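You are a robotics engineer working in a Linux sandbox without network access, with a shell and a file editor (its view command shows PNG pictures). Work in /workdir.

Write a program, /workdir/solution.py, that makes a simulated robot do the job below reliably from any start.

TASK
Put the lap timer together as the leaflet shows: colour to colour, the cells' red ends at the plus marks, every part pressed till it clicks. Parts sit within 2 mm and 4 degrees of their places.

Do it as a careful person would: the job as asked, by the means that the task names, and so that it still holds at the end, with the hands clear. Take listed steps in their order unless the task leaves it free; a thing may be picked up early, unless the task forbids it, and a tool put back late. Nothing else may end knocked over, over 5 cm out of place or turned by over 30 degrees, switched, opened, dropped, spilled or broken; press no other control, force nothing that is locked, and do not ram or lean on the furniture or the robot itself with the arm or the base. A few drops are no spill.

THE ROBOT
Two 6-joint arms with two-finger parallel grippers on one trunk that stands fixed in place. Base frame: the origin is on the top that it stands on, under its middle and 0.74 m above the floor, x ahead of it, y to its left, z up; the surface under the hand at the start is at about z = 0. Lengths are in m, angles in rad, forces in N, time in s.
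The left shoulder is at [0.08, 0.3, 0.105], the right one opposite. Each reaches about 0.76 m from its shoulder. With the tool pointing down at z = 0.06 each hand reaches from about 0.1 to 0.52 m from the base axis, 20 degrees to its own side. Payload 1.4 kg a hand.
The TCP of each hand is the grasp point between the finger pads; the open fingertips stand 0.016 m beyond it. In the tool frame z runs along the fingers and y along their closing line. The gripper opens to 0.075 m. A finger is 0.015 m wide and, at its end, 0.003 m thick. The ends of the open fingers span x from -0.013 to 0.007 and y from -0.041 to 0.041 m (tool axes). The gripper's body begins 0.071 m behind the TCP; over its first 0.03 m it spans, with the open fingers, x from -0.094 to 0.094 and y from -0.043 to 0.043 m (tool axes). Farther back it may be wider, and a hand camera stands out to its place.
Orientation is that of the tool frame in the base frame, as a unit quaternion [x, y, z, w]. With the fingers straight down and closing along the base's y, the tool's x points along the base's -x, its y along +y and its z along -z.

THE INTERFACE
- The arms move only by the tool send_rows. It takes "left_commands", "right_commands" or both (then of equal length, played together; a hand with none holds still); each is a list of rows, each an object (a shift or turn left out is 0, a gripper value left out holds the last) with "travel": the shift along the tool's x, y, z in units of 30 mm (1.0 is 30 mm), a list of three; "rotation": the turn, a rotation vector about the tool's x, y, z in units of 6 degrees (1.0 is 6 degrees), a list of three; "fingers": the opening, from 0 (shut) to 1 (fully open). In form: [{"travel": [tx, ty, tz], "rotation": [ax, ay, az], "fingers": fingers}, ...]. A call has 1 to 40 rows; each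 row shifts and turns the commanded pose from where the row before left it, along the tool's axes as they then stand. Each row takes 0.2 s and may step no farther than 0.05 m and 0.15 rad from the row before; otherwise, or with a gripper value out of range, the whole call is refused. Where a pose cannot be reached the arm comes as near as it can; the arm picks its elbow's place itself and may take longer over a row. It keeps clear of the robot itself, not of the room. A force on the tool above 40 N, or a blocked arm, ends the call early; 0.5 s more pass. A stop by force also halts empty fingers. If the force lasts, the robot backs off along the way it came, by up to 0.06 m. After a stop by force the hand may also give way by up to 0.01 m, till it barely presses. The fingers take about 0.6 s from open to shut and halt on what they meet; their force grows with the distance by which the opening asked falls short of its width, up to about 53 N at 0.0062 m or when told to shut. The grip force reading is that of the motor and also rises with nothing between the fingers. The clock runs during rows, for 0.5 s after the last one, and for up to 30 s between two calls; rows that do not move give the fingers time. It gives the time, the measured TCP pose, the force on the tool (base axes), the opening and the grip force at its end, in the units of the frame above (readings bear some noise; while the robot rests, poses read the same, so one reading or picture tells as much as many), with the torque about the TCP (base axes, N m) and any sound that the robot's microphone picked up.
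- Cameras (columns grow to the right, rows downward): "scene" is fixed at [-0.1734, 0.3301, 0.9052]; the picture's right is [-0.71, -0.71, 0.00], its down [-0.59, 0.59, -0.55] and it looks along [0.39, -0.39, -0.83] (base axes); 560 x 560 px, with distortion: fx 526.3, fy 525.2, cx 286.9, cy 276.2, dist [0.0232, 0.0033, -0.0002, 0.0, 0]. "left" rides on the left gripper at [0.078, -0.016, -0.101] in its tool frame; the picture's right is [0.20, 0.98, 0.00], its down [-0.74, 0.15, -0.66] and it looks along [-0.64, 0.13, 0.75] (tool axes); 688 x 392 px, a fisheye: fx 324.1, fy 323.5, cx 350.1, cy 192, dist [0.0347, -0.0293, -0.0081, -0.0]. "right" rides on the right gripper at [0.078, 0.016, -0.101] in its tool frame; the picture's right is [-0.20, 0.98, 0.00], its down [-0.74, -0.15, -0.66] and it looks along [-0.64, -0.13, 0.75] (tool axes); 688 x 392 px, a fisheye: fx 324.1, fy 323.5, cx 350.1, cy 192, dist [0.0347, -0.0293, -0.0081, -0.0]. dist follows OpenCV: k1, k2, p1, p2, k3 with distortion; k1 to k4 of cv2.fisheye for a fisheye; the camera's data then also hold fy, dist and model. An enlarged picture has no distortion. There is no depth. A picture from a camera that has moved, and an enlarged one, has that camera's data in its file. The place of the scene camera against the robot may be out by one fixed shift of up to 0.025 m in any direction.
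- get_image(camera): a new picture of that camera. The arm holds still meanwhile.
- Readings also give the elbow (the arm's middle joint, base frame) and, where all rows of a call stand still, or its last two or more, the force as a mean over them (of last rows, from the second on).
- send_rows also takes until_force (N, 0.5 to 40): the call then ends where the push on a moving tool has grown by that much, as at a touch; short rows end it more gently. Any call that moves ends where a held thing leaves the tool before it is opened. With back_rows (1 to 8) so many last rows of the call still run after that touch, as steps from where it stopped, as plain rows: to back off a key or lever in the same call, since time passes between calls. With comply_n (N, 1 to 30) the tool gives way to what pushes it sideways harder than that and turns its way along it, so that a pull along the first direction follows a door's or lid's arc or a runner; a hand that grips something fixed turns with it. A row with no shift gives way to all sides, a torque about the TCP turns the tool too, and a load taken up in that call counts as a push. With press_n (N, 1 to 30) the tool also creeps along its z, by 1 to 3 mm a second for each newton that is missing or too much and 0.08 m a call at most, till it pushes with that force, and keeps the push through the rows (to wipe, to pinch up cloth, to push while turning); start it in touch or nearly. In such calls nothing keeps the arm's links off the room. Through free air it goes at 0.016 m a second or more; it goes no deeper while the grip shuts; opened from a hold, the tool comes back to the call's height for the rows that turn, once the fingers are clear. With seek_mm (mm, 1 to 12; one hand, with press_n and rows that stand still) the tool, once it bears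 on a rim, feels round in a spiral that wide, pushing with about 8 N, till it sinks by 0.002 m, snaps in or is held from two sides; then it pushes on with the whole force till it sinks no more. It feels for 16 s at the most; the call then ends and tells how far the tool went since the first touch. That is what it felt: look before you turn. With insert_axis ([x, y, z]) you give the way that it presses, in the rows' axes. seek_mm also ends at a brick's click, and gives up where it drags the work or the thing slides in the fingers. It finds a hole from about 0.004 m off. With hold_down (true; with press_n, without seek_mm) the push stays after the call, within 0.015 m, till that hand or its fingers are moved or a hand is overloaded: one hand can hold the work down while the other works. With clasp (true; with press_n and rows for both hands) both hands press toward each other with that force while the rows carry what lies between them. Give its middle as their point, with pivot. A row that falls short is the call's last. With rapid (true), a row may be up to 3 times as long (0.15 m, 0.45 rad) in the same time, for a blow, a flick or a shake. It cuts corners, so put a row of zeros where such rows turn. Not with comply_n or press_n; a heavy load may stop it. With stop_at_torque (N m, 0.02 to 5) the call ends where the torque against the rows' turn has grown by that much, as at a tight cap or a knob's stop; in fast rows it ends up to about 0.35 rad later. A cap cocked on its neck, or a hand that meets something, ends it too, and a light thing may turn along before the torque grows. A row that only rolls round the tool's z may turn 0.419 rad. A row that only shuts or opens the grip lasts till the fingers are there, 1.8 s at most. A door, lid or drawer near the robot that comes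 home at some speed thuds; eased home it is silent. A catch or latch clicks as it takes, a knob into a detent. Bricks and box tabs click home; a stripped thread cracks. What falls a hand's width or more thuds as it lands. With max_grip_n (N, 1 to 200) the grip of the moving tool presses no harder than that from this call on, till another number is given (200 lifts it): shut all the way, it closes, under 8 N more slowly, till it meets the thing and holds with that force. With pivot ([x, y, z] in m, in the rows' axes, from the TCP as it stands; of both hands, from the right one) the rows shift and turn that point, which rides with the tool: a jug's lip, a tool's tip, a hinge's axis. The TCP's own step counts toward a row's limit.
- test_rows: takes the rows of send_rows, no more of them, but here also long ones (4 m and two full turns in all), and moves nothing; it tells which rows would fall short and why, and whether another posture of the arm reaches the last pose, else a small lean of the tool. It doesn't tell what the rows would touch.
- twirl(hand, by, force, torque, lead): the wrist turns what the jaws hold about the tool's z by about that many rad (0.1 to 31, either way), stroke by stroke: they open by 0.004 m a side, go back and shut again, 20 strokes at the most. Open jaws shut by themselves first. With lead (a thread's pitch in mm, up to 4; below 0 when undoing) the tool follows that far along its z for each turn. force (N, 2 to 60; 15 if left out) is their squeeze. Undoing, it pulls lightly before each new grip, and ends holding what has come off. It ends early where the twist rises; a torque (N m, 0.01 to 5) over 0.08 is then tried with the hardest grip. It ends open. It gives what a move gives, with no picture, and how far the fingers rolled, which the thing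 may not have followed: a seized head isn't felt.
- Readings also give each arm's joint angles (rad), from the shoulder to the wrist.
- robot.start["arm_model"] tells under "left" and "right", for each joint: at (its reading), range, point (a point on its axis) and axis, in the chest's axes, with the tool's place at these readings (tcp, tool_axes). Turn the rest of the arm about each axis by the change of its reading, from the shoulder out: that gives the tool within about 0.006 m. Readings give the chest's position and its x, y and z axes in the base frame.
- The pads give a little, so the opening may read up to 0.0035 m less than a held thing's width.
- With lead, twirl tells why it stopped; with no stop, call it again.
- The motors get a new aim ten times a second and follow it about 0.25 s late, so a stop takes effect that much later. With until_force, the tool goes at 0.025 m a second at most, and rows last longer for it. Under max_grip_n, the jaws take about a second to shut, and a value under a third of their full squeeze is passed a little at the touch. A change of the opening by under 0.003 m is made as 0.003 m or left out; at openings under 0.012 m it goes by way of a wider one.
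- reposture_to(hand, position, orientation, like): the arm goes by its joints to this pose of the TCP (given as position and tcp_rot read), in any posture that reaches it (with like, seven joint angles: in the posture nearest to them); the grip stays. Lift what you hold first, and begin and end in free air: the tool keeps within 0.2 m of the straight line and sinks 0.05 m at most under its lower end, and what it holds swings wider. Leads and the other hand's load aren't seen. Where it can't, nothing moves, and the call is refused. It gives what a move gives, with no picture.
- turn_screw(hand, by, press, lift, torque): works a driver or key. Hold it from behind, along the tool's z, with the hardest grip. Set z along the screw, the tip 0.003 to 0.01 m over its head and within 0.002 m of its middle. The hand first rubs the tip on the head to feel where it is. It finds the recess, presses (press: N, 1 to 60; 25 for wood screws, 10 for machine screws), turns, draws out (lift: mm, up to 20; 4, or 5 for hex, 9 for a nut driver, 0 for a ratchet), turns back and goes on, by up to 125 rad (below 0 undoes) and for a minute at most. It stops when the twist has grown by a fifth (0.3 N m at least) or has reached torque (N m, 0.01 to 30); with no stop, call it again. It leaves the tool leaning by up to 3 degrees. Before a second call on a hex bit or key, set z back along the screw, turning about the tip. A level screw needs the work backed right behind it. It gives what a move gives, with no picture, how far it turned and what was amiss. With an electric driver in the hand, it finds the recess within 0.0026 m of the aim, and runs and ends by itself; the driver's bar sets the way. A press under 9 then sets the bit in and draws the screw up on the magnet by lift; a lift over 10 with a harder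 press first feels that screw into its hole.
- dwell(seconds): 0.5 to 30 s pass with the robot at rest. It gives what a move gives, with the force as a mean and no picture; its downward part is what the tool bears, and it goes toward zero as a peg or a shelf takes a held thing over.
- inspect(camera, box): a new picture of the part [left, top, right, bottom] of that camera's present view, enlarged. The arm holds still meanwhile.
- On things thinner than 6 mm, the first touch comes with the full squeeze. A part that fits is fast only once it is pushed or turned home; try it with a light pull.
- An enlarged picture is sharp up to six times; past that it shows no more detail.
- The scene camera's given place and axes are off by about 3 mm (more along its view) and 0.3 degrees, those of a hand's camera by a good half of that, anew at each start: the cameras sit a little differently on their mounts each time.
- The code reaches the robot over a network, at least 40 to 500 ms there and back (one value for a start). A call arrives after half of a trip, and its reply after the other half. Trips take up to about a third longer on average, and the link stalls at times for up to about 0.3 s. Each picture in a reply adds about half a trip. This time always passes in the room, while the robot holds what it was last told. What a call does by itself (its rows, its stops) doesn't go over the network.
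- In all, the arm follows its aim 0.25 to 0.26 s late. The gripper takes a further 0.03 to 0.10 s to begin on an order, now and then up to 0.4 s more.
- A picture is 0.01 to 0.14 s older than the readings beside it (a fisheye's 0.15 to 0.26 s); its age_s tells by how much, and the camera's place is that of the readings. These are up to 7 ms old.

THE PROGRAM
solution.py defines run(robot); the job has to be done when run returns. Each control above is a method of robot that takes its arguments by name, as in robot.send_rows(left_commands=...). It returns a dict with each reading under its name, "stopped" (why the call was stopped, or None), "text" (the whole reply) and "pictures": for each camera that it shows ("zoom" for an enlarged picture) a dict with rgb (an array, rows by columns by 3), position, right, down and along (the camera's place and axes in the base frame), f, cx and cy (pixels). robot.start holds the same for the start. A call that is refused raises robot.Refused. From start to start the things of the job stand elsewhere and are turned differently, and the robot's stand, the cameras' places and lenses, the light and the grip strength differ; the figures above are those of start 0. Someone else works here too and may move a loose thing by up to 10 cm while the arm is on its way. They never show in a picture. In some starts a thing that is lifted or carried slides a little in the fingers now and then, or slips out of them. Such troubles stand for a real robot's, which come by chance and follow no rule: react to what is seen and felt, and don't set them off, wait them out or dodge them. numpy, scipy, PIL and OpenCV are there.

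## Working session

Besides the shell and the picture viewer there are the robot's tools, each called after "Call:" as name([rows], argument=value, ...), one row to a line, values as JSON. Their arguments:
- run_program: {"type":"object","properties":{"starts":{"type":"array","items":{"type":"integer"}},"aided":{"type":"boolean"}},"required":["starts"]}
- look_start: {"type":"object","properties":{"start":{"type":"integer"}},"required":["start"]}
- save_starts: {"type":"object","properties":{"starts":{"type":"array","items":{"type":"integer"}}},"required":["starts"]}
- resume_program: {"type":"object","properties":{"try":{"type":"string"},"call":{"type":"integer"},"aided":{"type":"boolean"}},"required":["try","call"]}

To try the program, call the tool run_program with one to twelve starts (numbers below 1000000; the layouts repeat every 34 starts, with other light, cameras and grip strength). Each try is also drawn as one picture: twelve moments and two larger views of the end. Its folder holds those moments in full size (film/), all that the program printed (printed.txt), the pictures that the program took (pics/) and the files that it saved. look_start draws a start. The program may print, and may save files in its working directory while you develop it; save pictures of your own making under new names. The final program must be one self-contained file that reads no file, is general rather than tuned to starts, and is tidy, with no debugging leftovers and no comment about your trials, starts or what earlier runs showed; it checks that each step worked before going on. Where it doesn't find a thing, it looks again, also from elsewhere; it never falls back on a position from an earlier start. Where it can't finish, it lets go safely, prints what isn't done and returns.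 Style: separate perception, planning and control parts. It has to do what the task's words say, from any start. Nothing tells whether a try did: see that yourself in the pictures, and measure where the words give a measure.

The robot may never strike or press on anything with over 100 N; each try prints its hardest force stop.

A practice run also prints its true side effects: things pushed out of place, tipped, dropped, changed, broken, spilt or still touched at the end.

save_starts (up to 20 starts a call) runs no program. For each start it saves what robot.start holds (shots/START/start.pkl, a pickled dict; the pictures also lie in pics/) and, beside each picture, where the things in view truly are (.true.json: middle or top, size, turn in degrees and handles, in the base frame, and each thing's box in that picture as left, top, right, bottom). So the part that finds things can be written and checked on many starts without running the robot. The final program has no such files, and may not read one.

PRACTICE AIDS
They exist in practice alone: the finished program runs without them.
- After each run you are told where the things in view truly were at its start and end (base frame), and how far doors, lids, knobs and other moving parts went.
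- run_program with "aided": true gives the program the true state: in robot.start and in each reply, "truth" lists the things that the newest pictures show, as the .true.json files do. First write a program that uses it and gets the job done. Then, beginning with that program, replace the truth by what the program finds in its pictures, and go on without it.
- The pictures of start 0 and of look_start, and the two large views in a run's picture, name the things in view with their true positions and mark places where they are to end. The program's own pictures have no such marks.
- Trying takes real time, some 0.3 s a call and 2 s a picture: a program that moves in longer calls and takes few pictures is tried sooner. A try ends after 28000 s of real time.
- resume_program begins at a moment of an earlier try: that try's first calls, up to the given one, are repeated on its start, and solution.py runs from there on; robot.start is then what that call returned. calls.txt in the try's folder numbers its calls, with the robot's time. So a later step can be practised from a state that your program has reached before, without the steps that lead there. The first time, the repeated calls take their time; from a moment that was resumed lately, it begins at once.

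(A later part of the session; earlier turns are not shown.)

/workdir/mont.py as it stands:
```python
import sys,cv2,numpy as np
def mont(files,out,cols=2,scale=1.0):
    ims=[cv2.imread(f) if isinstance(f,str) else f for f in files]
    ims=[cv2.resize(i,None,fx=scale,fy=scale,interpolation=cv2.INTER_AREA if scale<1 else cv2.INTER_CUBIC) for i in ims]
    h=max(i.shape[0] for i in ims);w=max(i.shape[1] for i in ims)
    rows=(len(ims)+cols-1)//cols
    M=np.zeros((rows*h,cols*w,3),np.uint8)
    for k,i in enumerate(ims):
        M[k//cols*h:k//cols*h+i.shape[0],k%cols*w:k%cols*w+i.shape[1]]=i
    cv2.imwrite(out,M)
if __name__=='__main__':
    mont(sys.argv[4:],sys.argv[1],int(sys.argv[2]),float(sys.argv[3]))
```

View /workdir/v/a.png

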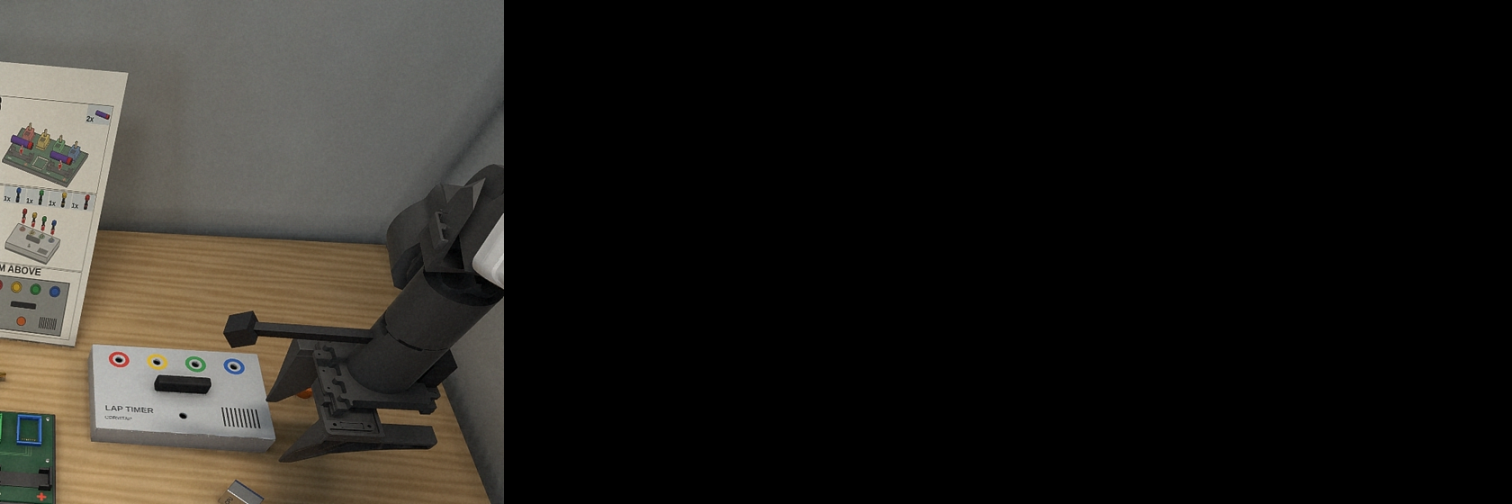

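```bash
cd /workdir; P=runs/005_start9/pics; python3 mont.py v/a.png 3 0.8 $P/072*.png $P/07[3-7]*.png
```

```text
(no output)
```

View /workdir/v/a.png

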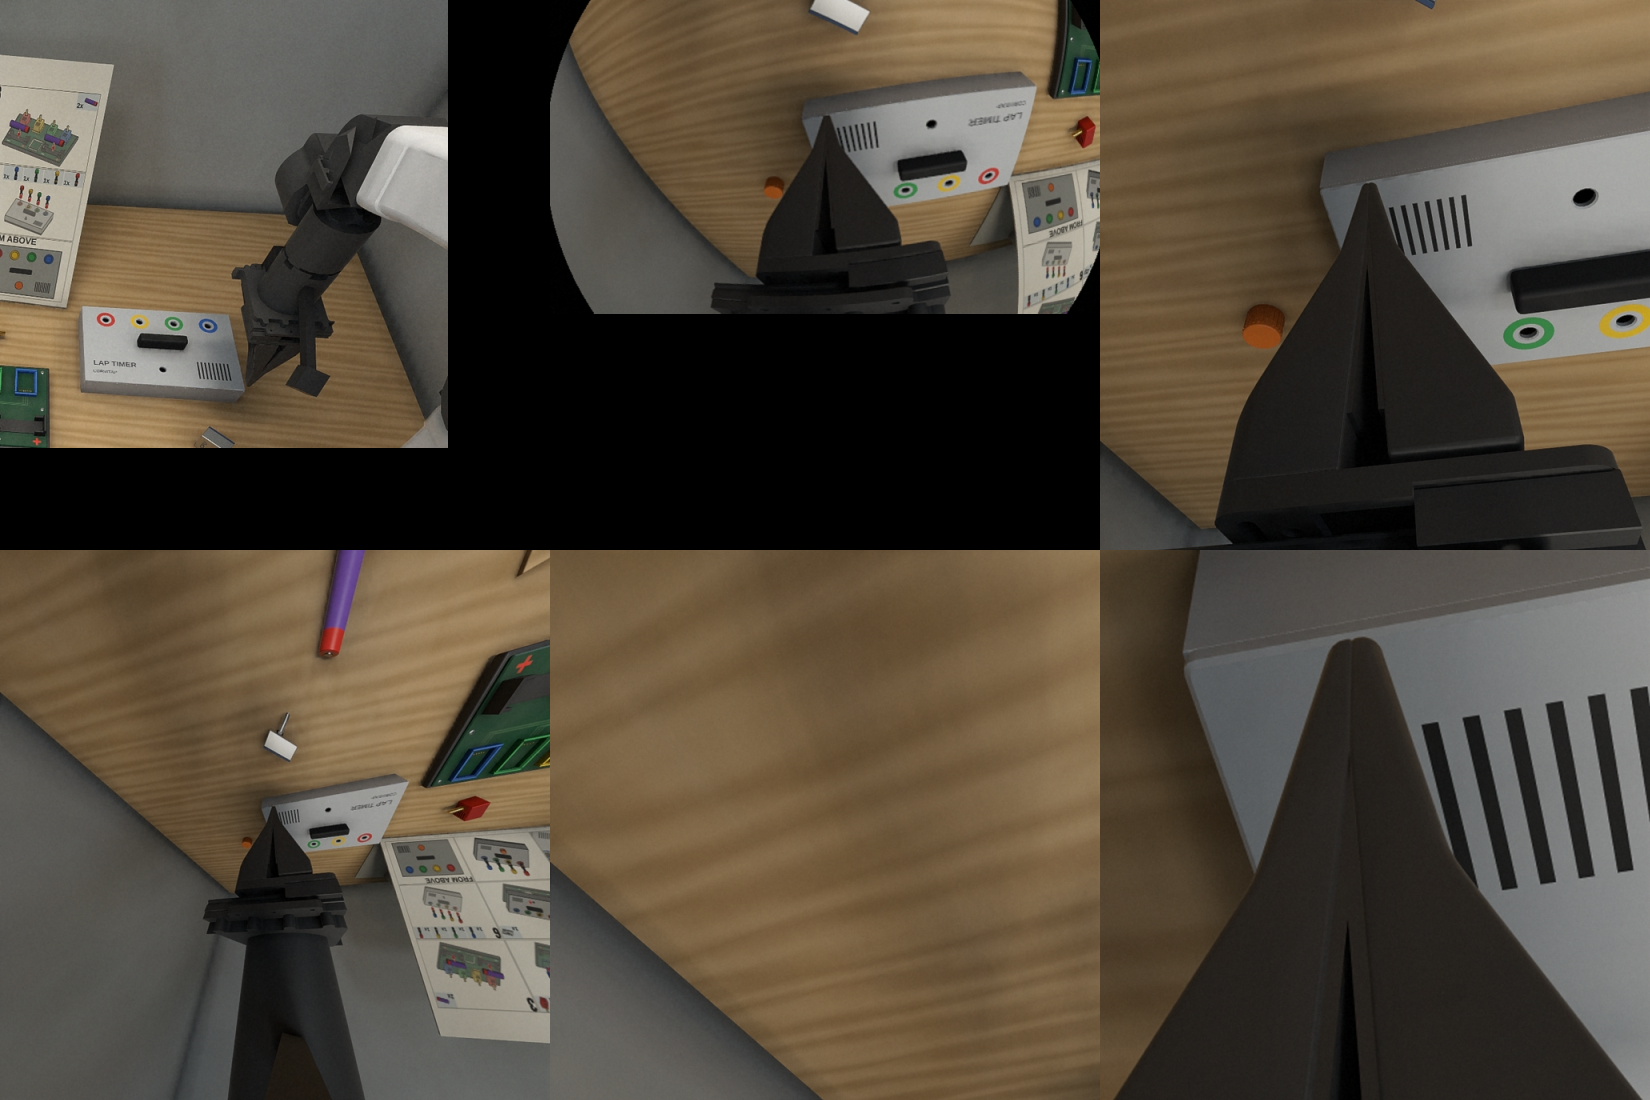

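```bash
mkdir -p /workdir/dev; cd /workdir/dev; cat > lib0.py <<'E'
import numpy as np, cv2, pickle, time
from scipy.spatial.transform import Rotation as Rot
def rv(v): return cv2.Rodrigues(np.asarray(v,float))[0]
def lg(R): return Rot.from_matrix(R).as_rotvec()
def Rx(a): return rv([a,0,0])
def Ry(a): return rv([0,a,0])
def Rz(a): return rv([0,0,a])
def T(R=np.eye(3),p=(0,0,0)):
    M=np.eye(4);M[:3,:3]=R;M[:3,3]=p;return M
def inv(M): return T(M[:3,:3].T,-M[:3,:3].T@M[:3,3])
M_={'left':-1,'right':1}
L1,L2,L3,OFF=0.264,0.2522,0.0739,-0.2403
WT=np.array([0.044,0,0.1664])
LO=np.array([-2.583,-1.536,0.035,-1.536,0.035,-2.059]);HI=np.array([3.019,2.059,3.054,1.536,3.107,2.059])
def fk(h,q):
    m=M_[h];A=Rz(m*q[0]);a=q[1];b=q[1]+q[2]+OFF;c=q[1]+q[2]+q[3]
    w=np.array([0.02+L1*np.sin(a)+L2*np.sin(b)+L3*np.sin(c),0,0.105+L1*np.cos(a)+L2*np.cos(b)+L3*np.cos(c)])
    R=A@Ry(c)@Rx(m*(q[4]-np.pi/2))@Rz(m*q[5])
    return T(R,np.array([0.06,-m*0.3,0])+A@w+R@WT)
def ik(h,M):
    m=M_[h];R=M[:3,:3];w=M[:3,3]-R@WT-np.array([0.06,-m*0.3,0])
    psi=np.arctan2(w[1],w[0]);B=Rz(-psi)@R
    r=np.arcsin(np.clip(-B[1,2],-1,1));c=np.arctan2(B[0,2],B[2,2])%(2*np.pi)
    roll=np.arctan2(B[1,0],B[1,1])
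    u=np.hypot(w[0],w[1])-0.02-L3*np.sin(c);v=w[2]-0.105-L3*np.cos(c)
    k=(u*u+v*v-L1*L1-L2*L2)/(2*L1*L2)
    if abs(k)>1: return None
    e=np.arccos(k);a=np.arctan2(u,v)-np.arctan2(L2*np.sin(e),L1+L2*k)
    return np.array([m*psi,a,e-OFF,c-a-e+OFF,np.pi/2+m*r,m*roll])
def ok(q,mg=0.03): return q is not None and np.all(q>LO+mg) and np.all(q<HI-mg)
def tool(p,yaw=0,tilt=0,side=0):
    # yaw 0: camera toward -x. tilt>0: camera high
    return T(Rz(yaw)@Ry(np.pi)@Ry(tilt)@Rx(side),p)
def camT(p): return T(np.array([p['right'],p['down'],p['along']]).T,p['position'])
class Bot:
    def __init__(s,robot):
        s.r=robot;s.last=robot.start;s.log=[];s.n=0
    def call(s,name,**k):
        r=getattr(s.r,name)(**k);s.n+=1
        if 'time_s' in r: s.last=r
        return r
    def pose(s,h): return T(Rot.from_quat(s.last[h+'_tcp_rot']).as_matrix(),s.last[h+'_position'])
    def q(s,h): return np.delete(np.array(s.last[h+'_joint angles']),2)
    def rows(s,h,poses,fingers=None):
        cur=s.pose(h);out=[]
        for P in poses:
            D=inv(cur)@P;cur=P
            row={'travel':(D[:3,3]/0.03).tolist(),'rotation':(lg(D[:3,:3])/np.radians(6)).tolist()}
            if fingers is not None: row['fingers']=fingers
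            out.append(row)
        return out
    def send(s,h,rows,**k):
        for i in range(0,len(rows),40):
            r=s.call('send_rows',**{h+'_commands':rows[i:i+40]},**k)
        if r['stopped'] or 'reach' in r['text']: print('STOP',r['stopped'],[l for l in r['text'].split('\n') if 'reach' in l])
        return r
    def line(s,h,G,step=0.03,fingers=None,**k):
        A=s.pose(h);d=G[:3,3]-A[:3,3];w=lg(A[:3,:3].T@G[:3,:3])
        n=int(max(np.linalg.norm(d)/step,np.linalg.norm(w)/0.14))+1
        return s.send(h,s.rows(h,[T(A[:3,:3]@rv(w*i/n),A[:3,3]+d*i/n) for i in range(1,n+1)],fingers),**k)
    def joint(s,h,G,fingers=None):
        q0=ik(h,s.pose(h));q1=ik(h,G);assert ok(q1,0),(q1,G)
        for n in range(1,200):
            P=[fk(h,q0+(q1-q0)*i/n) for i in range(n+1)]
            D=[inv(a)@b for a,b in zip(P,P[1:])]
            if all(np.linalg.norm(d[:3,3])<0.045 and np.linalg.norm(lg(d[:3,:3]))<0.14 for d in D): break
        return s.send(h,s.rows(h,P[1:],fingers))
    def grip(s,h,f,**k): return s.send(h,[{'fingers':f}],**k)
    def zoom(s,cam,box,tag=None):
        r=s.call('inspect',camera=cam,box=[int(b) for b in box]);p=r['pictures']['zoom']
        s.rec(cam,p,r,tag);return p
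    def pic(s,cam,tag=None):
        r=s.call('get_image',camera=cam);p=r['pictures'][cam]
        s.rec(cam,p,r,tag);return p
    def rec(s,cam,p,r,tag):
        s.log.append(dict(n=s.n,cam=cam,tag=tag,p={k:v for k,v in p.items() if k!='rgb'},last={k:v for k,v in s.last.items() if k not in('pictures','scene','left','right')},truth=r.get('truth')))
        pickle.dump(s.log,open('log.pkl','wb'))
def path_ok(h,q0,q1,zmin=0.06):
    for t in np.linspace(0,1,15):
        M=fk(h,q0+(q1-q0)*t)
        pts=np.array([[0,0,.016],[.094,0,-.09],[-.094,.06,-.07],[-.094,-.06,-.07],[0,.05,0],[0,-.05,0]])@M[:3,:3].T+M[:3,3]
        if pts[:,2].min()<zmin or pts[:,0].max()>0.47 or np.hypot(pts[:,0],pts[:,1]).min()<0.13: return False
    return True
E
python3 -c "
from lib0 import *
for s in range(3):
  d=pickle.load(open(f'../shots/{s}/start.pkl','rb'))
  for h in M_:
    q=np.delete(d['arm_model'][h]['at'],2);M=fk(h,q);print(M[:3,3].round(4),d[h+'_position'],(ik(h,M)-q).round(5))
    P=T(Rot.from_quat(d[h+'_tcp_rot']).as_matrix(),d[h+'_position'])
    C=inv(P)@camT(d['pictures'][h]);print(C[:3].round(4).tolist(),d['pictures'][h]['f'])
print(fk('right',[-0.168, -0.07, 1.99, 1.22, 1.571, 1.4]).round(3))
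print(tool([0,0,0],0,0.5).round(2))
"
cat > ../solution.py <<'E'
import sys;sys.path.insert(0,'/workdir/dev')
from lib0 import *
def run(robot):
    b=Bot(robot);t0=time.time()
    base=[t for t in robot.start['truth'] if t['name']=='timer base']
    c=np.array(base[0]['centre']);print(c)
    rng=np.random.default_rng(1)
    for h in ('left','right'):
        C=inv(b.pose(h))@camT(robot.start['pictures'][h]); home=b.pose(h)
        n=0
        for it in range(20000):
            G=tool([0,0,0],rng.uniform(-np.pi,np.pi),rng.uniform(-.7,.7),rng.uniform(-.5,.5))
            W=G@C;d=rng.uniform(.2,.32)
            dirn=W[:3,:3]@np.array([0,-.25,1.]);dirn/=np.linalg.norm(dirn)
            if dirn[2]>-.6: continue
            G[:3,3]=c-dirn*d-W[:3,3]
            q=ik(h,G)
            if not ok(q,.06) or not path_ok(h,b.q(h),q) or not path_ok(h,q,ik(h,home)): continue
            b.joint(h,G,fingers=0);b.line(h,G)
            print(h,(b.pose(h)[:3,3]-G[:3,3]).round(4),np.degrees(lg(G[:3,:3].T@b.pose(h)[:3,:3])).round(2),(fk(h,b.q(h))[:3,3]-b.pose(h)[:3,3]).round(4),b.last[h+'_ft_force'])
            b.zoom(h,[350-160,112-110,350+160,112+110],'base')
            n+=1
            if n==12: break
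        b.joint(h,home)
    print(t0,time.time()-t0)
E
```

```text
[0.3982 0.2978 0.1341] [0.3984, 0.2979, 0.1341] [-0. -0.  0.  0.  0. -0.]
[[0.2022, -0.7389, -0.6427, 0.0784], [0.9793, 0.1521, 0.1333, -0.0161], [-0.0006, -0.6564, 0.7545, -0.101]] 324.1
[ 0.3979 -0.2982  0.1308] [0.3978, -0.2983, 0.1308] [ 0. -0.  0. -0.  0.  0.]
[[-0.2023, -0.7386, -0.6431, 0.0775], [0.9793, -0.153, -0.1325, 0.0159], [-0.0005, -0.6566, 0.7544, -0.1007]] 324.1
[0.3977 0.2977 0.1316] [0.3976, 0.2977, 0.1314] [-0. -0.  0. -0.  0. -0.]
[[0.2024, -0.7387, -0.6429, 0.0769], [0.9793, 0.1525, 0.133, -0.0165], [-0.0002, -0.6565, 0.7544, -0.1012]] 324.1
[ 0.3983 -0.2982  0.1309] [0.3983, -0.2982, 0.1308] [0. 0. 0. 0. 0. 0.]
[[-0.2036, -0.7383, -0.643, 0.0776], [0.9791, -0.1529, -0.1345, 0.0165], [0.001, -0.6568, 0.754, -0.1008]] 324.1
[0.3998 0.2977 0.1097] [0.3997, 0.2978, 0.1097] [-0. -0.  0. -0.  0. -0.]
[[0.2037, -0.7366, -0.6451, 0.0783], [0.979, 0.1536, 0.1336, -0.0161], [0.0007, -0.6587, 0.7525, -0.1008]] 324.1
[ 0.397  -0.2981  0.1317] [0.3969, -0.2982, 0.1315] [ 0. -0.  0.  0.  0.  0.]
[[-0.2016, -0.7382, -0.6437, 0.0774], [0.9794, -0.152, -0.1325, 0.0158], [-0.0, -0.6573, 0.7536, -0.101]] 324.1
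[[-0.003  1.     0.002  0.309]
 [ 1.     0.003 -0.    -0.298]
 [-0.     0.002 -1.     0.101]
 [ 0.     0.     0.     1.   ]]
[[-0.88  0.   -0.48  0.  ]
 [ 0.    1.    0.    0.  ]
 [ 0.48  0.   -0.88  0.  ]
 [ 0.    0.    0.    1.  ]]
```

Call:
run_program(starts=[0,1,2,3,4,9,11,12], aided=true)

```text
start 0: the program ran to its end; ended at 12 s after 2 calls; force stops 0; side effects: none; picture: runs/006_start0/film.png
truly, at the start (base frame, m): red receiver middle [0.162, 0.184, 0.011], turned 129.0 degrees; yellow receiver middle [0.422, -0.129, 0.011], turned -66.0 degrees; green receiver middle [0.554, 0.158, 0.011], turned -6.0 degrees; blue receiver middle [0.295, 0.12, 0.011], turned 123.0 degrees; purple cell middle [0.093, -0.426, 0.009], turned -158.0 degrees; purple cell middle [0.228, -0.362, 0.013], turned -104.0 degrees; processor module middle [0.189, -0.567, 0.014], turned 135.0 degrees; grey timer lid middle [0.361, -0.532, 0.024], turned 25.0 degrees; red stub aerial middle [0.462, -0.088, 0.008], turned 90.0 degrees; yellow stub aerial middle [0.136, 0.253, 0.008], turned -143.0 degrees; green stub aerial middle [0.436, 0.071, 0.014], turned -43.0 degrees; blue stub aerial middle [0.204, 0.037, 0.008], turned 44.0 degrees; orange menu knob middle [0.117, -0.149, 0.008], turned 117.0 degrees; timer base middle [0.3, -0.17, 0.016], turned -90.0 degrees; peg block middle [0.384, 0.101, 0.011], turned -84.0 degrees; cell rest middle [0.203, -0.356, 0.004], turned -104.0 degrees
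truly, at the end (base frame, m): red receiver middle [0.162, 0.184, 0.011], turned 129.0 degrees; yellow receiver middle [0.422, -0.129, 0.011], turned -66.0 degrees; green receiver middle [0.554, 0.158, 0.011], turned -6.0 degrees; blue receiver middle [0.295, 0.12, 0.011], turned 123.0 degrees; purple cell middle [0.093, -0.426, 0.009], turned -158.0 degrees; purple cell middle [0.228, -0.362, 0.013], turned -104.0 degrees; processor module middle [0.189, -0.567, 0.014], turned 135.0 degrees; grey timer lid middle [0.361, -0.532, 0.024], turned 25.0 degrees; red stub aerial middle [0.462, -0.088, 0.008], turned 90.0 degrees; yellow stub aerial middle [0.136, 0.253, 0.008], turned -143.0 degrees; green stub aerial middle [0.436, 0.071, 0.014], turned -43.0 degrees; blue stub aerial middle [0.204, 0.037, 0.008], turned 44.0 degrees; orange menu knob middle [0.117, -0.149, 0.008], turned 117.0 degrees; timer base middle [0.3, -0.17, 0.016], turned -90.0 degrees; peg block middle [0.384, 0.101, 0.011], turned -84.0 degrees; cell rest middle [0.203, -0.356, 0.004], turned -104.0 degrees
[ 0.3   -0.17   0.016]
1798187072.9631214 27.034918308258057

start 1: the program ran to its end; ended at 10 s after 2 calls; force stops 0; side effects: none; picture: runs/006_start1/film.png
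truly, at the start (base frame, m): red receiver middle [0.431, 0.301, 0.011], turned -2.0 degrees; yellow receiver middle [0.139, 0.11, 0.011], turned -30.0 degrees; green receiver middle [0.424, 0.411, 0.011], turned -63.0 degrees; blue receiver middle [0.374, 0.328, 0.011], turned 152.0 degrees; purple cell middle [0.022, -0.135, 0.009], turned -74.0 degrees; purple cell middle [0.254, -0.213, 0.009], turned -110.0 degrees; processor module middle [0.157, -0.241, 0.014], turned -2.0 degrees; grey timer lid middle [0.422, -0.24, 0.024], turned 147.0 degrees; red stub aerial middle [0.279, 0.398, 0.008], turned 120.0 degrees; yellow stub aerial middle [0.264, 0.278, 0.008], turned -174.0 degrees; green stub aerial middle [0.326, 0.277, 0.02], turned -88.0 degrees; blue stub aerial middle [0.428, 0.236, 0.008], turned 91.0 degrees; orange menu knob middle [0.26, -0.353, 0.008], turned -137.0 degrees; peg block middle [0.33, 0.335, 0.011], turned -90.0 degrees; leaflet middle [0.559, 0.12, 0.133], turned -90.0 degrees; timer base middle [0.25, 0.08, 0.016], turned -90.0 degrees
truly, at the end (base frame, m): red receiver middle [0.431, 0.301, 0.011], turned -2.0 degrees; yellow receiver middle [0.139, 0.11, 0.011], turned -30.0 degrees; green receiver middle [0.424, 0.411, 0.011], turned -63.0 degrees; blue receiver middle [0.374, 0.328, 0.011], turned 152.0 degrees; purple cell middle [0.022, -0.135, 0.009], turned -74.0 degrees; purple cell middle [0.254, -0.213, 0.009], turned -110.0 degrees; processor module middle [0.157, -0.241, 0.014], turned -2.0 degrees; grey timer lid middle [0.422, -0.24, 0.024], turned 147.0 degrees; red stub aerial middle [0.279, 0.398, 0.008], turned 120.0 degrees; yellow stub aerial middle [0.264, 0.278, 0.008], turned -174.0 degrees;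 green stub aerial middle [0.326, 0.277, 0.02], turned -88.0 degrees; blue stub aerial middle [0.428, 0.236, 0.008], turned 91.0 degrees; orange menu knob middle [0.26, -0.353, 0.008], turned -137.0 degrees; peg block middle [0.33, 0.335, 0.011], turned -90.0 degrees; leaflet middle [0.559, 0.12, 0.133], turned -90.0 degrees; timer base middle [0.25, 0.08, 0.016], turned -90.0 degrees
[0.25  0.08  0.016]
1798187098.0836575 19.6668758392334

start 2: the program ran to its end; ended at 10 s after 2 calls; force stops 0; side effects: none; picture: runs/006_start2/film.png
truly, at the start (base frame, m): red receiver middle [0.401, 0.428, 0.011], turned -119.0 degrees; yellow receiver middle [0.498, 0.376, 0.011], turned 18.0 degrees; green receiver middle [0.473, 0.271, 0.011], turned 121.0 degrees; blue receiver middle [0.234, 0.266, 0.011], turned -172.0 degrees; purple cell middle [0.167, -0.088, 0.013], turned -88.0 degrees; processor module middle [0.233, -0.272, 0.014], turned 122.0 degrees; grey timer lid middle [0.427, -0.233, 0.024], turned -92.0 degrees; red stub aerial middle [0.341, 0.18, 0.014], turned -85.0 degrees; green stub aerial middle [0.317, 0.473, 0.008], turned 92.0 degrees; blue stub aerial middle [0.438, 0.06, 0.008], turned -102.0 degrees; orange menu knob middle [0.318, -0.363, 0.008], turned -16.0 degrees; peg block middle [0.376, 0.281, 0.011], turned -87.0 degrees; timer base middle [0.3, 0.03, 0.016], turned -90.0 degrees; leaflet middle [0.609, 0.07, 0.133], turned -90.0 degrees; cell rest middle [0.142, -0.089, 0.004], turned -88.0 degrees
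truly, at the end (base frame, m): red receiver middle [0.401, 0.428, 0.011], turned -119.0 degrees; yellow receiver middle [0.498, 0.376, 0.011], turned 18.0 degrees; green receiver middle [0.473, 0.271, 0.011], turned 121.0 degrees; blue receiver middle [0.234, 0.266, 0.011], turned -172.0 degrees; purple cell middle [0.167, -0.088, 0.013], turned -88.0 degrees; processor module middle [0.233, -0.272, 0.014], turned 122.0 degrees; grey timer lid middle [0.427, -0.233, 0.024], turned -92.0 degrees; red stub aerial middle [0.341, 0.18, 0.014], turned -85.0 degrees; green stub aerial middle [0.317, 0.473, 0.008], turned 92.0 degrees; blue stub aerial middle [0.438, 0.06, 0.008], turned -102.0 degrees; orange menu knob middle [0.318, -0.363, 0.008], turned -16.0 degrees; peg block middle [0.376, 0.281, 0.011], turned -87.0 degrees; timer base middle [0.3, 0.03, 0.016], turned -90.0 degrees; leaflet middle [0.609, 0.07, 0.133], turned -90.0 degrees; cell rest middle [0.142, -0.089, 0.004], turned -88.0 degrees
[0.3   0.03  0.016]
1798187098.3807282 19.25971031188965

start 3: the program ran to its end; ended at 10 s after 2 calls; force stops 0; side effects: none; picture: runs/006_start3/film.png
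truly, at the start (base frame, m): red receiver middle [0.3, 0.274, 0.011], turned 88.0 degrees; yellow receiver middle [0.408, -0.037, 0.011], turned 72.0 degrees; green receiver middle [0.404, 0.038, 0.011], turned -46.0 degrees; blue receiver middle [0.417, -0.156, 0.011], turned 10.0 degrees; purple cell middle [0.091, -0.452, 0.009], turned 103.0 degrees; purple cell middle [0.262, -0.39, 0.013], turned -110.0 degrees; processor module middle [0.277, -0.55, 0.014], turned -178.0 degrees; grey timer lid middle [0.47, -0.467, 0.024], turned 169.0 degrees; red stub aerial middle [0.083, -0.122, 0.008], turned 27.0 degrees; yellow stub aerial middle [0.16, 0.046, 0.008], turned 120.0 degrees; green stub aerial middle [0.103, 0.04, 0.008], turned 147.0 degrees; blue stub aerial middle [0.213, -0.001, 0.008], turned 11.0 degrees; orange menu knob middle [0.423, -0.23, 0.008], turned -57.0 degrees; cell rest middle [0.238, -0.382, 0.004], turned -110.0 degrees; timer base middle [0.25, -0.17, 0.016], turned -90.0 degrees; leaflet middle [0.561, -0.134, 0.133], turned -90.0 degrees
truly, at the end (base frame, m): red receiver middle [0.3, 0.274, 0.011], turned 88.0 degrees; yellow receiver middle [0.408, -0.037, 0.011], turned 72.0 degrees; green receiver middle [0.404, 0.038, 0.011], turned -46.0 degrees; blue receiver middle [0.417, -0.156, 0.011], turned 10.0 degrees; purple cell middle [0.091, -0.452, 0.009], turned 103.0 degrees; purple cell middle [0.262, -0.39, 0.013], turned -110.0 degrees; processor module middle [0.277, -0.55, 0.014], turned -178.0 degrees; grey timer lid middle [0.47, -0.467, 0.024], turned 169.0 degrees; red stub aerial middle [0.083, -0.122, 0.008], turned 27.0 degrees; yellow stub aerial middle [0.16, 0.046, 0.008], turned 120.0 degrees;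 green stub aerial middle [0.103, 0.04, 0.008], turned 147.0 degrees; blue stub aerial middle [0.213, -0.001, 0.008], turned 11.0 degrees; orange menu knob middle [0.423, -0.23, 0.008], turned -57.0 degrees; cell rest middle [0.238, -0.382, 0.004], turned -110.0 degrees; timer base middle [0.25, -0.17, 0.016], turned -90.0 degrees; leaflet middle [0.561, -0.134, 0.133], turned -90.0 degrees
[ 0.25  -0.17   0.016]
1798187094.6944108 17.526018142700195

start 4: the program ran to its end; ended at 12 s after 2 calls; force stops 0; side effects: none; picture: runs/006_start4/film.png
truly, at the start (base frame, m): red receiver middle [0.43, 0.194, 0.011], turned -124.0 degrees; yellow receiver middle [0.306, 0.442, 0.011], turned -36.0 degrees; green receiver middle [0.452, 0.315, 0.011], turned -46.0 degrees; blue receiver middle [0.502, 0.474, 0.011], turned 100.0 degrees; purple cell middle [0.106, -0.077, 0.009], turned -60.0 degrees; purple cell middle [0.14, 0.025, 0.013], turned 94.0 degrees; processor module middle [0.08, -0.163, 0.014], turned -128.0 degrees; grey timer lid middle [0.445, -0.147, 0.024], turned 5.0 degrees; red stub aerial middle [0.478, 0.065, 0.008], turned -99.0 degrees; yellow stub aerial middle [0.341, 0.353, 0.016], turned 166.0 degrees; green stub aerial middle [0.364, 0.531, 0.008], turned 49.0 degrees; blue stub aerial middle [0.249, 0.278, 0.008], turned -121.0 degrees; orange menu knob middle [0.276, -0.29, 0.008], turned -178.0 degrees; peg block middle [0.38, 0.385, 0.011], turned -90.0 degrees; timer base middle [0.3, 0.13, 0.016], turned -90.0 degrees; leaflet middle [0.609, 0.17, 0.133], turned -90.0 degrees
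truly, at the end (base frame, m): red receiver middle [0.43, 0.194, 0.011], turned -124.0 degrees; yellow receiver middle [0.306, 0.442, 0.011], turned -36.0 degrees; green receiver middle [0.452, 0.315, 0.011], turned -46.0 degrees; blue receiver middle [0.502, 0.474, 0.011], turned 100.0 degrees; purple cell middle [0.106, -0.077, 0.009], turned -60.0 degrees; purple cell middle [0.14, 0.025, 0.013], turned 94.0 degrees; processor module middle [0.08, -0.163, 0.014], turned -128.0 degrees; grey timer lid middle [0.445, -0.147, 0.024], turned 5.0 degrees; red stub aerial middle [0.478, 0.065, 0.008], turned -99.0 degrees; yellow stub aerial middle [0.341, 0.353, 0.016], turned 166.0 degrees; green stub aerial middle [0.364, 0.531, 0.008], turned 49.0 degrees; blue stub aerial middle [0.249, 0.278, 0.008], turned -121.0 degrees; orange menu knob middle [0.276, -0.29, 0.008], turned -178.0 degrees; peg block middle [0.38, 0.385, 0.011], turned -90.0 degrees; timer base middle [0.3, 0.13, 0.016], turned -90.0 degrees; leaflet middle [0.609, 0.17, 0.133], turned -90.0 degrees
[0.3   0.13  0.016]
1798187070.234134 29.30011773109436

start 9: the program ran to its end; ended at 12 s after 2 calls; force stops 0; side effects: none; picture: runs/006_start9/film.png
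truly, at the start (base frame, m): red receiver middle [0.428, 0.011, 0.011], turned -83.0 degrees; yellow receiver middle [0.209, 0.431, 0.011], turned 2.0 degrees; green receiver middle [0.302, 0.355, 0.011], turned -138.0 degrees; blue receiver middle [0.272, 0.231, 0.011], turned -121.0 degrees; purple cell middle [0.17, -0.218, 0.009], turned -17.0 degrees; purple cell middle [0.166, -0.053, 0.013], turned -79.0 degrees; processor module middle [0.252, -0.277, 0.014], turned 142.0 degrees; grey timer lid middle [0.403, -0.225, 0.024], turned -90.0 degrees; red stub aerial middle [0.292, 0.426, 0.008], turned -162.0 degrees; yellow stub aerial middle [0.327, 0.436, 0.008], turned -162.0 degrees; green stub aerial middle [0.157, 0.088, 0.008], turned -95.0 degrees; blue stub aerial middle [0.368, 0.492, 0.008], turned -69.0 degrees; orange menu knob middle [0.436, -0.395, 0.008], turned 155.0 degrees; peg block middle [0.38, 0.285, 0.011], turned -90.0 degrees; leaflet middle [0.601, 0.099, 0.133], turned -95.0 degrees; timer base middle [0.3, 0.03, 0.016], turned -90.0 degrees
truly, at the end (base frame, m): red receiver middle [0.428, 0.011, 0.011], turned -83.0 degrees; yellow receiver middle [0.209, 0.431, 0.011], turned 2.0 degrees; green receiver middle [0.302, 0.355, 0.011], turned -138.0 degrees; blue receiver middle [0.272, 0.231, 0.011], turned -121.0 degrees; purple cell middle [0.17, -0.218, 0.009], turned -17.0 degrees; purple cell middle [0.166, -0.053, 0.013], turned -79.0 degrees; processor module middle [0.252, -0.277, 0.014], turned 142.0 degrees; grey timer lid middle [0.403, -0.225, 0.024], turned -90.0 degrees; red stub aerial middle [0.292, 0.426, 0.008], turned -162.0 degrees; yellow stub aerial middle [0.327, 0.436, 0.008], turned -162.0 degrees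; green stub aerial middle [0.157, 0.088, 0.008], turned -95.0 degrees; blue stub aerial middle [0.368, 0.492, 0.008], turned -69.0 degrees; orange menu knob middle [0.436, -0.395, 0.008], turned 155.0 degrees; peg block middle [0.38, 0.285, 0.011], turned -90.0 degrees; leaflet middle [0.601, 0.099, 0.133], turned -95.0 degrees; timer base middle [0.3, 0.03, 0.016], turned -90.0 degrees
[0.3   0.03  0.016]
1798187072.3407776 27.449559450149536

start 11: the program ran to its end; ended at 10 s after 2 calls; force stops 0; side effects: none; picture: runs/006_start11/film.png
truly, at the start (base frame, m): red receiver middle [0.405, -0.014, 0.011], turned -88.0 degrees; yellow receiver middle [0.09, -0.084, 0.011], turned 80.0 degrees; green receiver middle [0.393, 0.205, 0.011], turned -89.0 degrees; blue receiver middle [0.193, 0.039, 0.011], turned 77.0 degrees; purple cell middle [-0.035, -0.289, 0.009], turned 113.0 degrees; processor module middle [0.116, -0.168, 0.014], turned -45.0 degrees; grey timer lid middle [0.415, -0.441, 0.024], turned -50.0 degrees; red stub aerial middle [0.346, -0.139, 0.008], turned -12.0 degrees; yellow stub aerial middle [0.161, 0.148, 0.008], turned -144.0 degrees; green stub aerial middle [0.406, 0.1, 0.008], turned 116.0 degrees; blue stub aerial middle [0.397, -0.11, 0.008], turned -179.0 degrees; orange menu knob middle [0.195, -0.542, 0.008], turned -44.0 degrees; peg block middle [0.33, 0.135, 0.011], turned -90.0 degrees; cell rest middle [0.207, -0.31, 0.004], turned -90.0 degrees; timer base middle [0.25, -0.12, 0.016], turned -90.0 degrees; leaflet middle [0.564, -0.081, 0.133], turned -92.0 degrees
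truly, at the end (base frame, m): red receiver middle [0.405, -0.014, 0.011], turned -88.0 degrees; yellow receiver middle [0.09, -0.084, 0.011], turned 80.0 degrees; green receiver middle [0.393, 0.205, 0.011], turned -89.0 degrees; blue receiver middle [0.193, 0.039, 0.011], turned 77.0 degrees; purple cell middle [-0.035, -0.289, 0.009], turned 113.0 degrees; processor module middle [0.116, -0.168, 0.014], turned -45.0 degrees; grey timer lid middle [0.415, -0.441, 0.024], turned -50.0 degrees; red stub aerial middle [0.346, -0.139, 0.008], turned -12.0 degrees; yellow stub aerial middle [0.161, 0.148, 0.008], turned -144.0 degrees; green stub aerial middle [0.406, 0.1, 0.008], turned 116.0 degrees; blue stub aerial middle [0.397, -0.11, 0.008], turned -179.0 degrees; orange menu knob middle [0.195, -0.542, 0.008], turned -44.0 degrees; peg block middle [0.33, 0.135, 0.011], turned -90.0 degrees; cell rest middle [0.207, -0.31, 0.004], turned -90.0 degrees; timer base middle [0.25, -0.12, 0.016], turned -90.0 degrees; leaflet middle [0.564, -0.081, 0.133], turned -92.0 degrees
[ 0.25  -0.12   0.016]
1798187097.1921103 19.823789834976196

start 12: the program ran to its end; ended at 12 s after 2 calls; force stops 0; side effects: none; picture: runs/006_start12/film.png
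truly, at the start (base frame, m): red receiver middle [0.153, 0.117, 0.011], turned -147.0 degrees; yellow receiver middle [0.297, 0.272, 0.011], turned -13.0 degrees; green receiver middle [0.45, 0.124, 0.011], turned -26.0 degrees; blue receiver middle [0.424, -0.08, 0.011], turned -97.0 degrees; purple cell middle [0.139, -0.149, 0.009], turned -17.0 degrees; purple cell middle [0.296, -0.256, 0.013], turned -77.0 degrees; processor module middle [0.156, -0.018, 0.014], turned 106.0 degrees; grey timer lid middle [0.489, -0.419, 0.024], turned 57.0 degrees; red stub aerial middle [0.264, 0.091, 0.008], turned 86.0 degrees; yellow stub aerial middle [0.313, 0.238, 0.008], turned -170.0 degrees; green stub aerial middle [0.396, 0.044, 0.008], turned 68.0 degrees; blue stub aerial middle [0.156, 0.078, 0.008], turned 131.0 degrees; orange menu knob middle [0.257, -0.341, 0.008], turned -70.0 degrees; peg block middle [0.384, 0.197, 0.011], turned -88.0 degrees; cell rest middle [0.272, -0.261, 0.004], turned -77.0 degrees; timer base middle [0.3, -0.07, 0.016], turned -90.0 degrees
truly, at the end (base frame, m): red receiver middle [0.153, 0.117, 0.011], turned -147.0 degrees; yellow receiver middle [0.297, 0.272, 0.011], turned -13.0 degrees; green receiver middle [0.45, 0.124, 0.011], turned -26.0 degrees; blue receiver middle [0.424, -0.08, 0.011], turned -97.0 degrees; purple cell middle [0.139, -0.149, 0.009], turned -17.0 degrees; purple cell middle [0.296, -0.256, 0.013], turned -77.0 degrees; processor module middle [0.156, -0.018, 0.014], turned 106.0 degrees; grey timer lid middle [0.489, -0.419, 0.024], turned 57.0 degrees; red stub aerial middle [0.264, 0.091, 0.008], turned 86.0 degrees; yellow stub aerial middle [0.313, 0.238, 0.008], turned -170.0 degrees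; green stub aerial middle [0.396, 0.044, 0.008], turned 68.0 degrees; blue stub aerial middle [0.156, 0.078, 0.008], turned 131.0 degrees; orange menu knob middle [0.257, -0.341, 0.008], turned -70.0 degrees; peg block middle [0.384, 0.197, 0.011], turned -88.0 degrees; cell rest middle [0.272, -0.261, 0.004], turned -77.0 degrees; timer base middle [0.3, -0.07, 0.016], turned -90.0 degrees
[ 0.3   -0.07   0.016]
1798187070.5703537 27.142638206481934
```

```bash
cd /workdir; sed -i 's/pts\[:,0\].max()>0.47/pts[:,0].max()>0.5/' dev/lib0.py; sed -i 's/range(20000)/range(4000)/' solution.py
```

```text
(no output)
```

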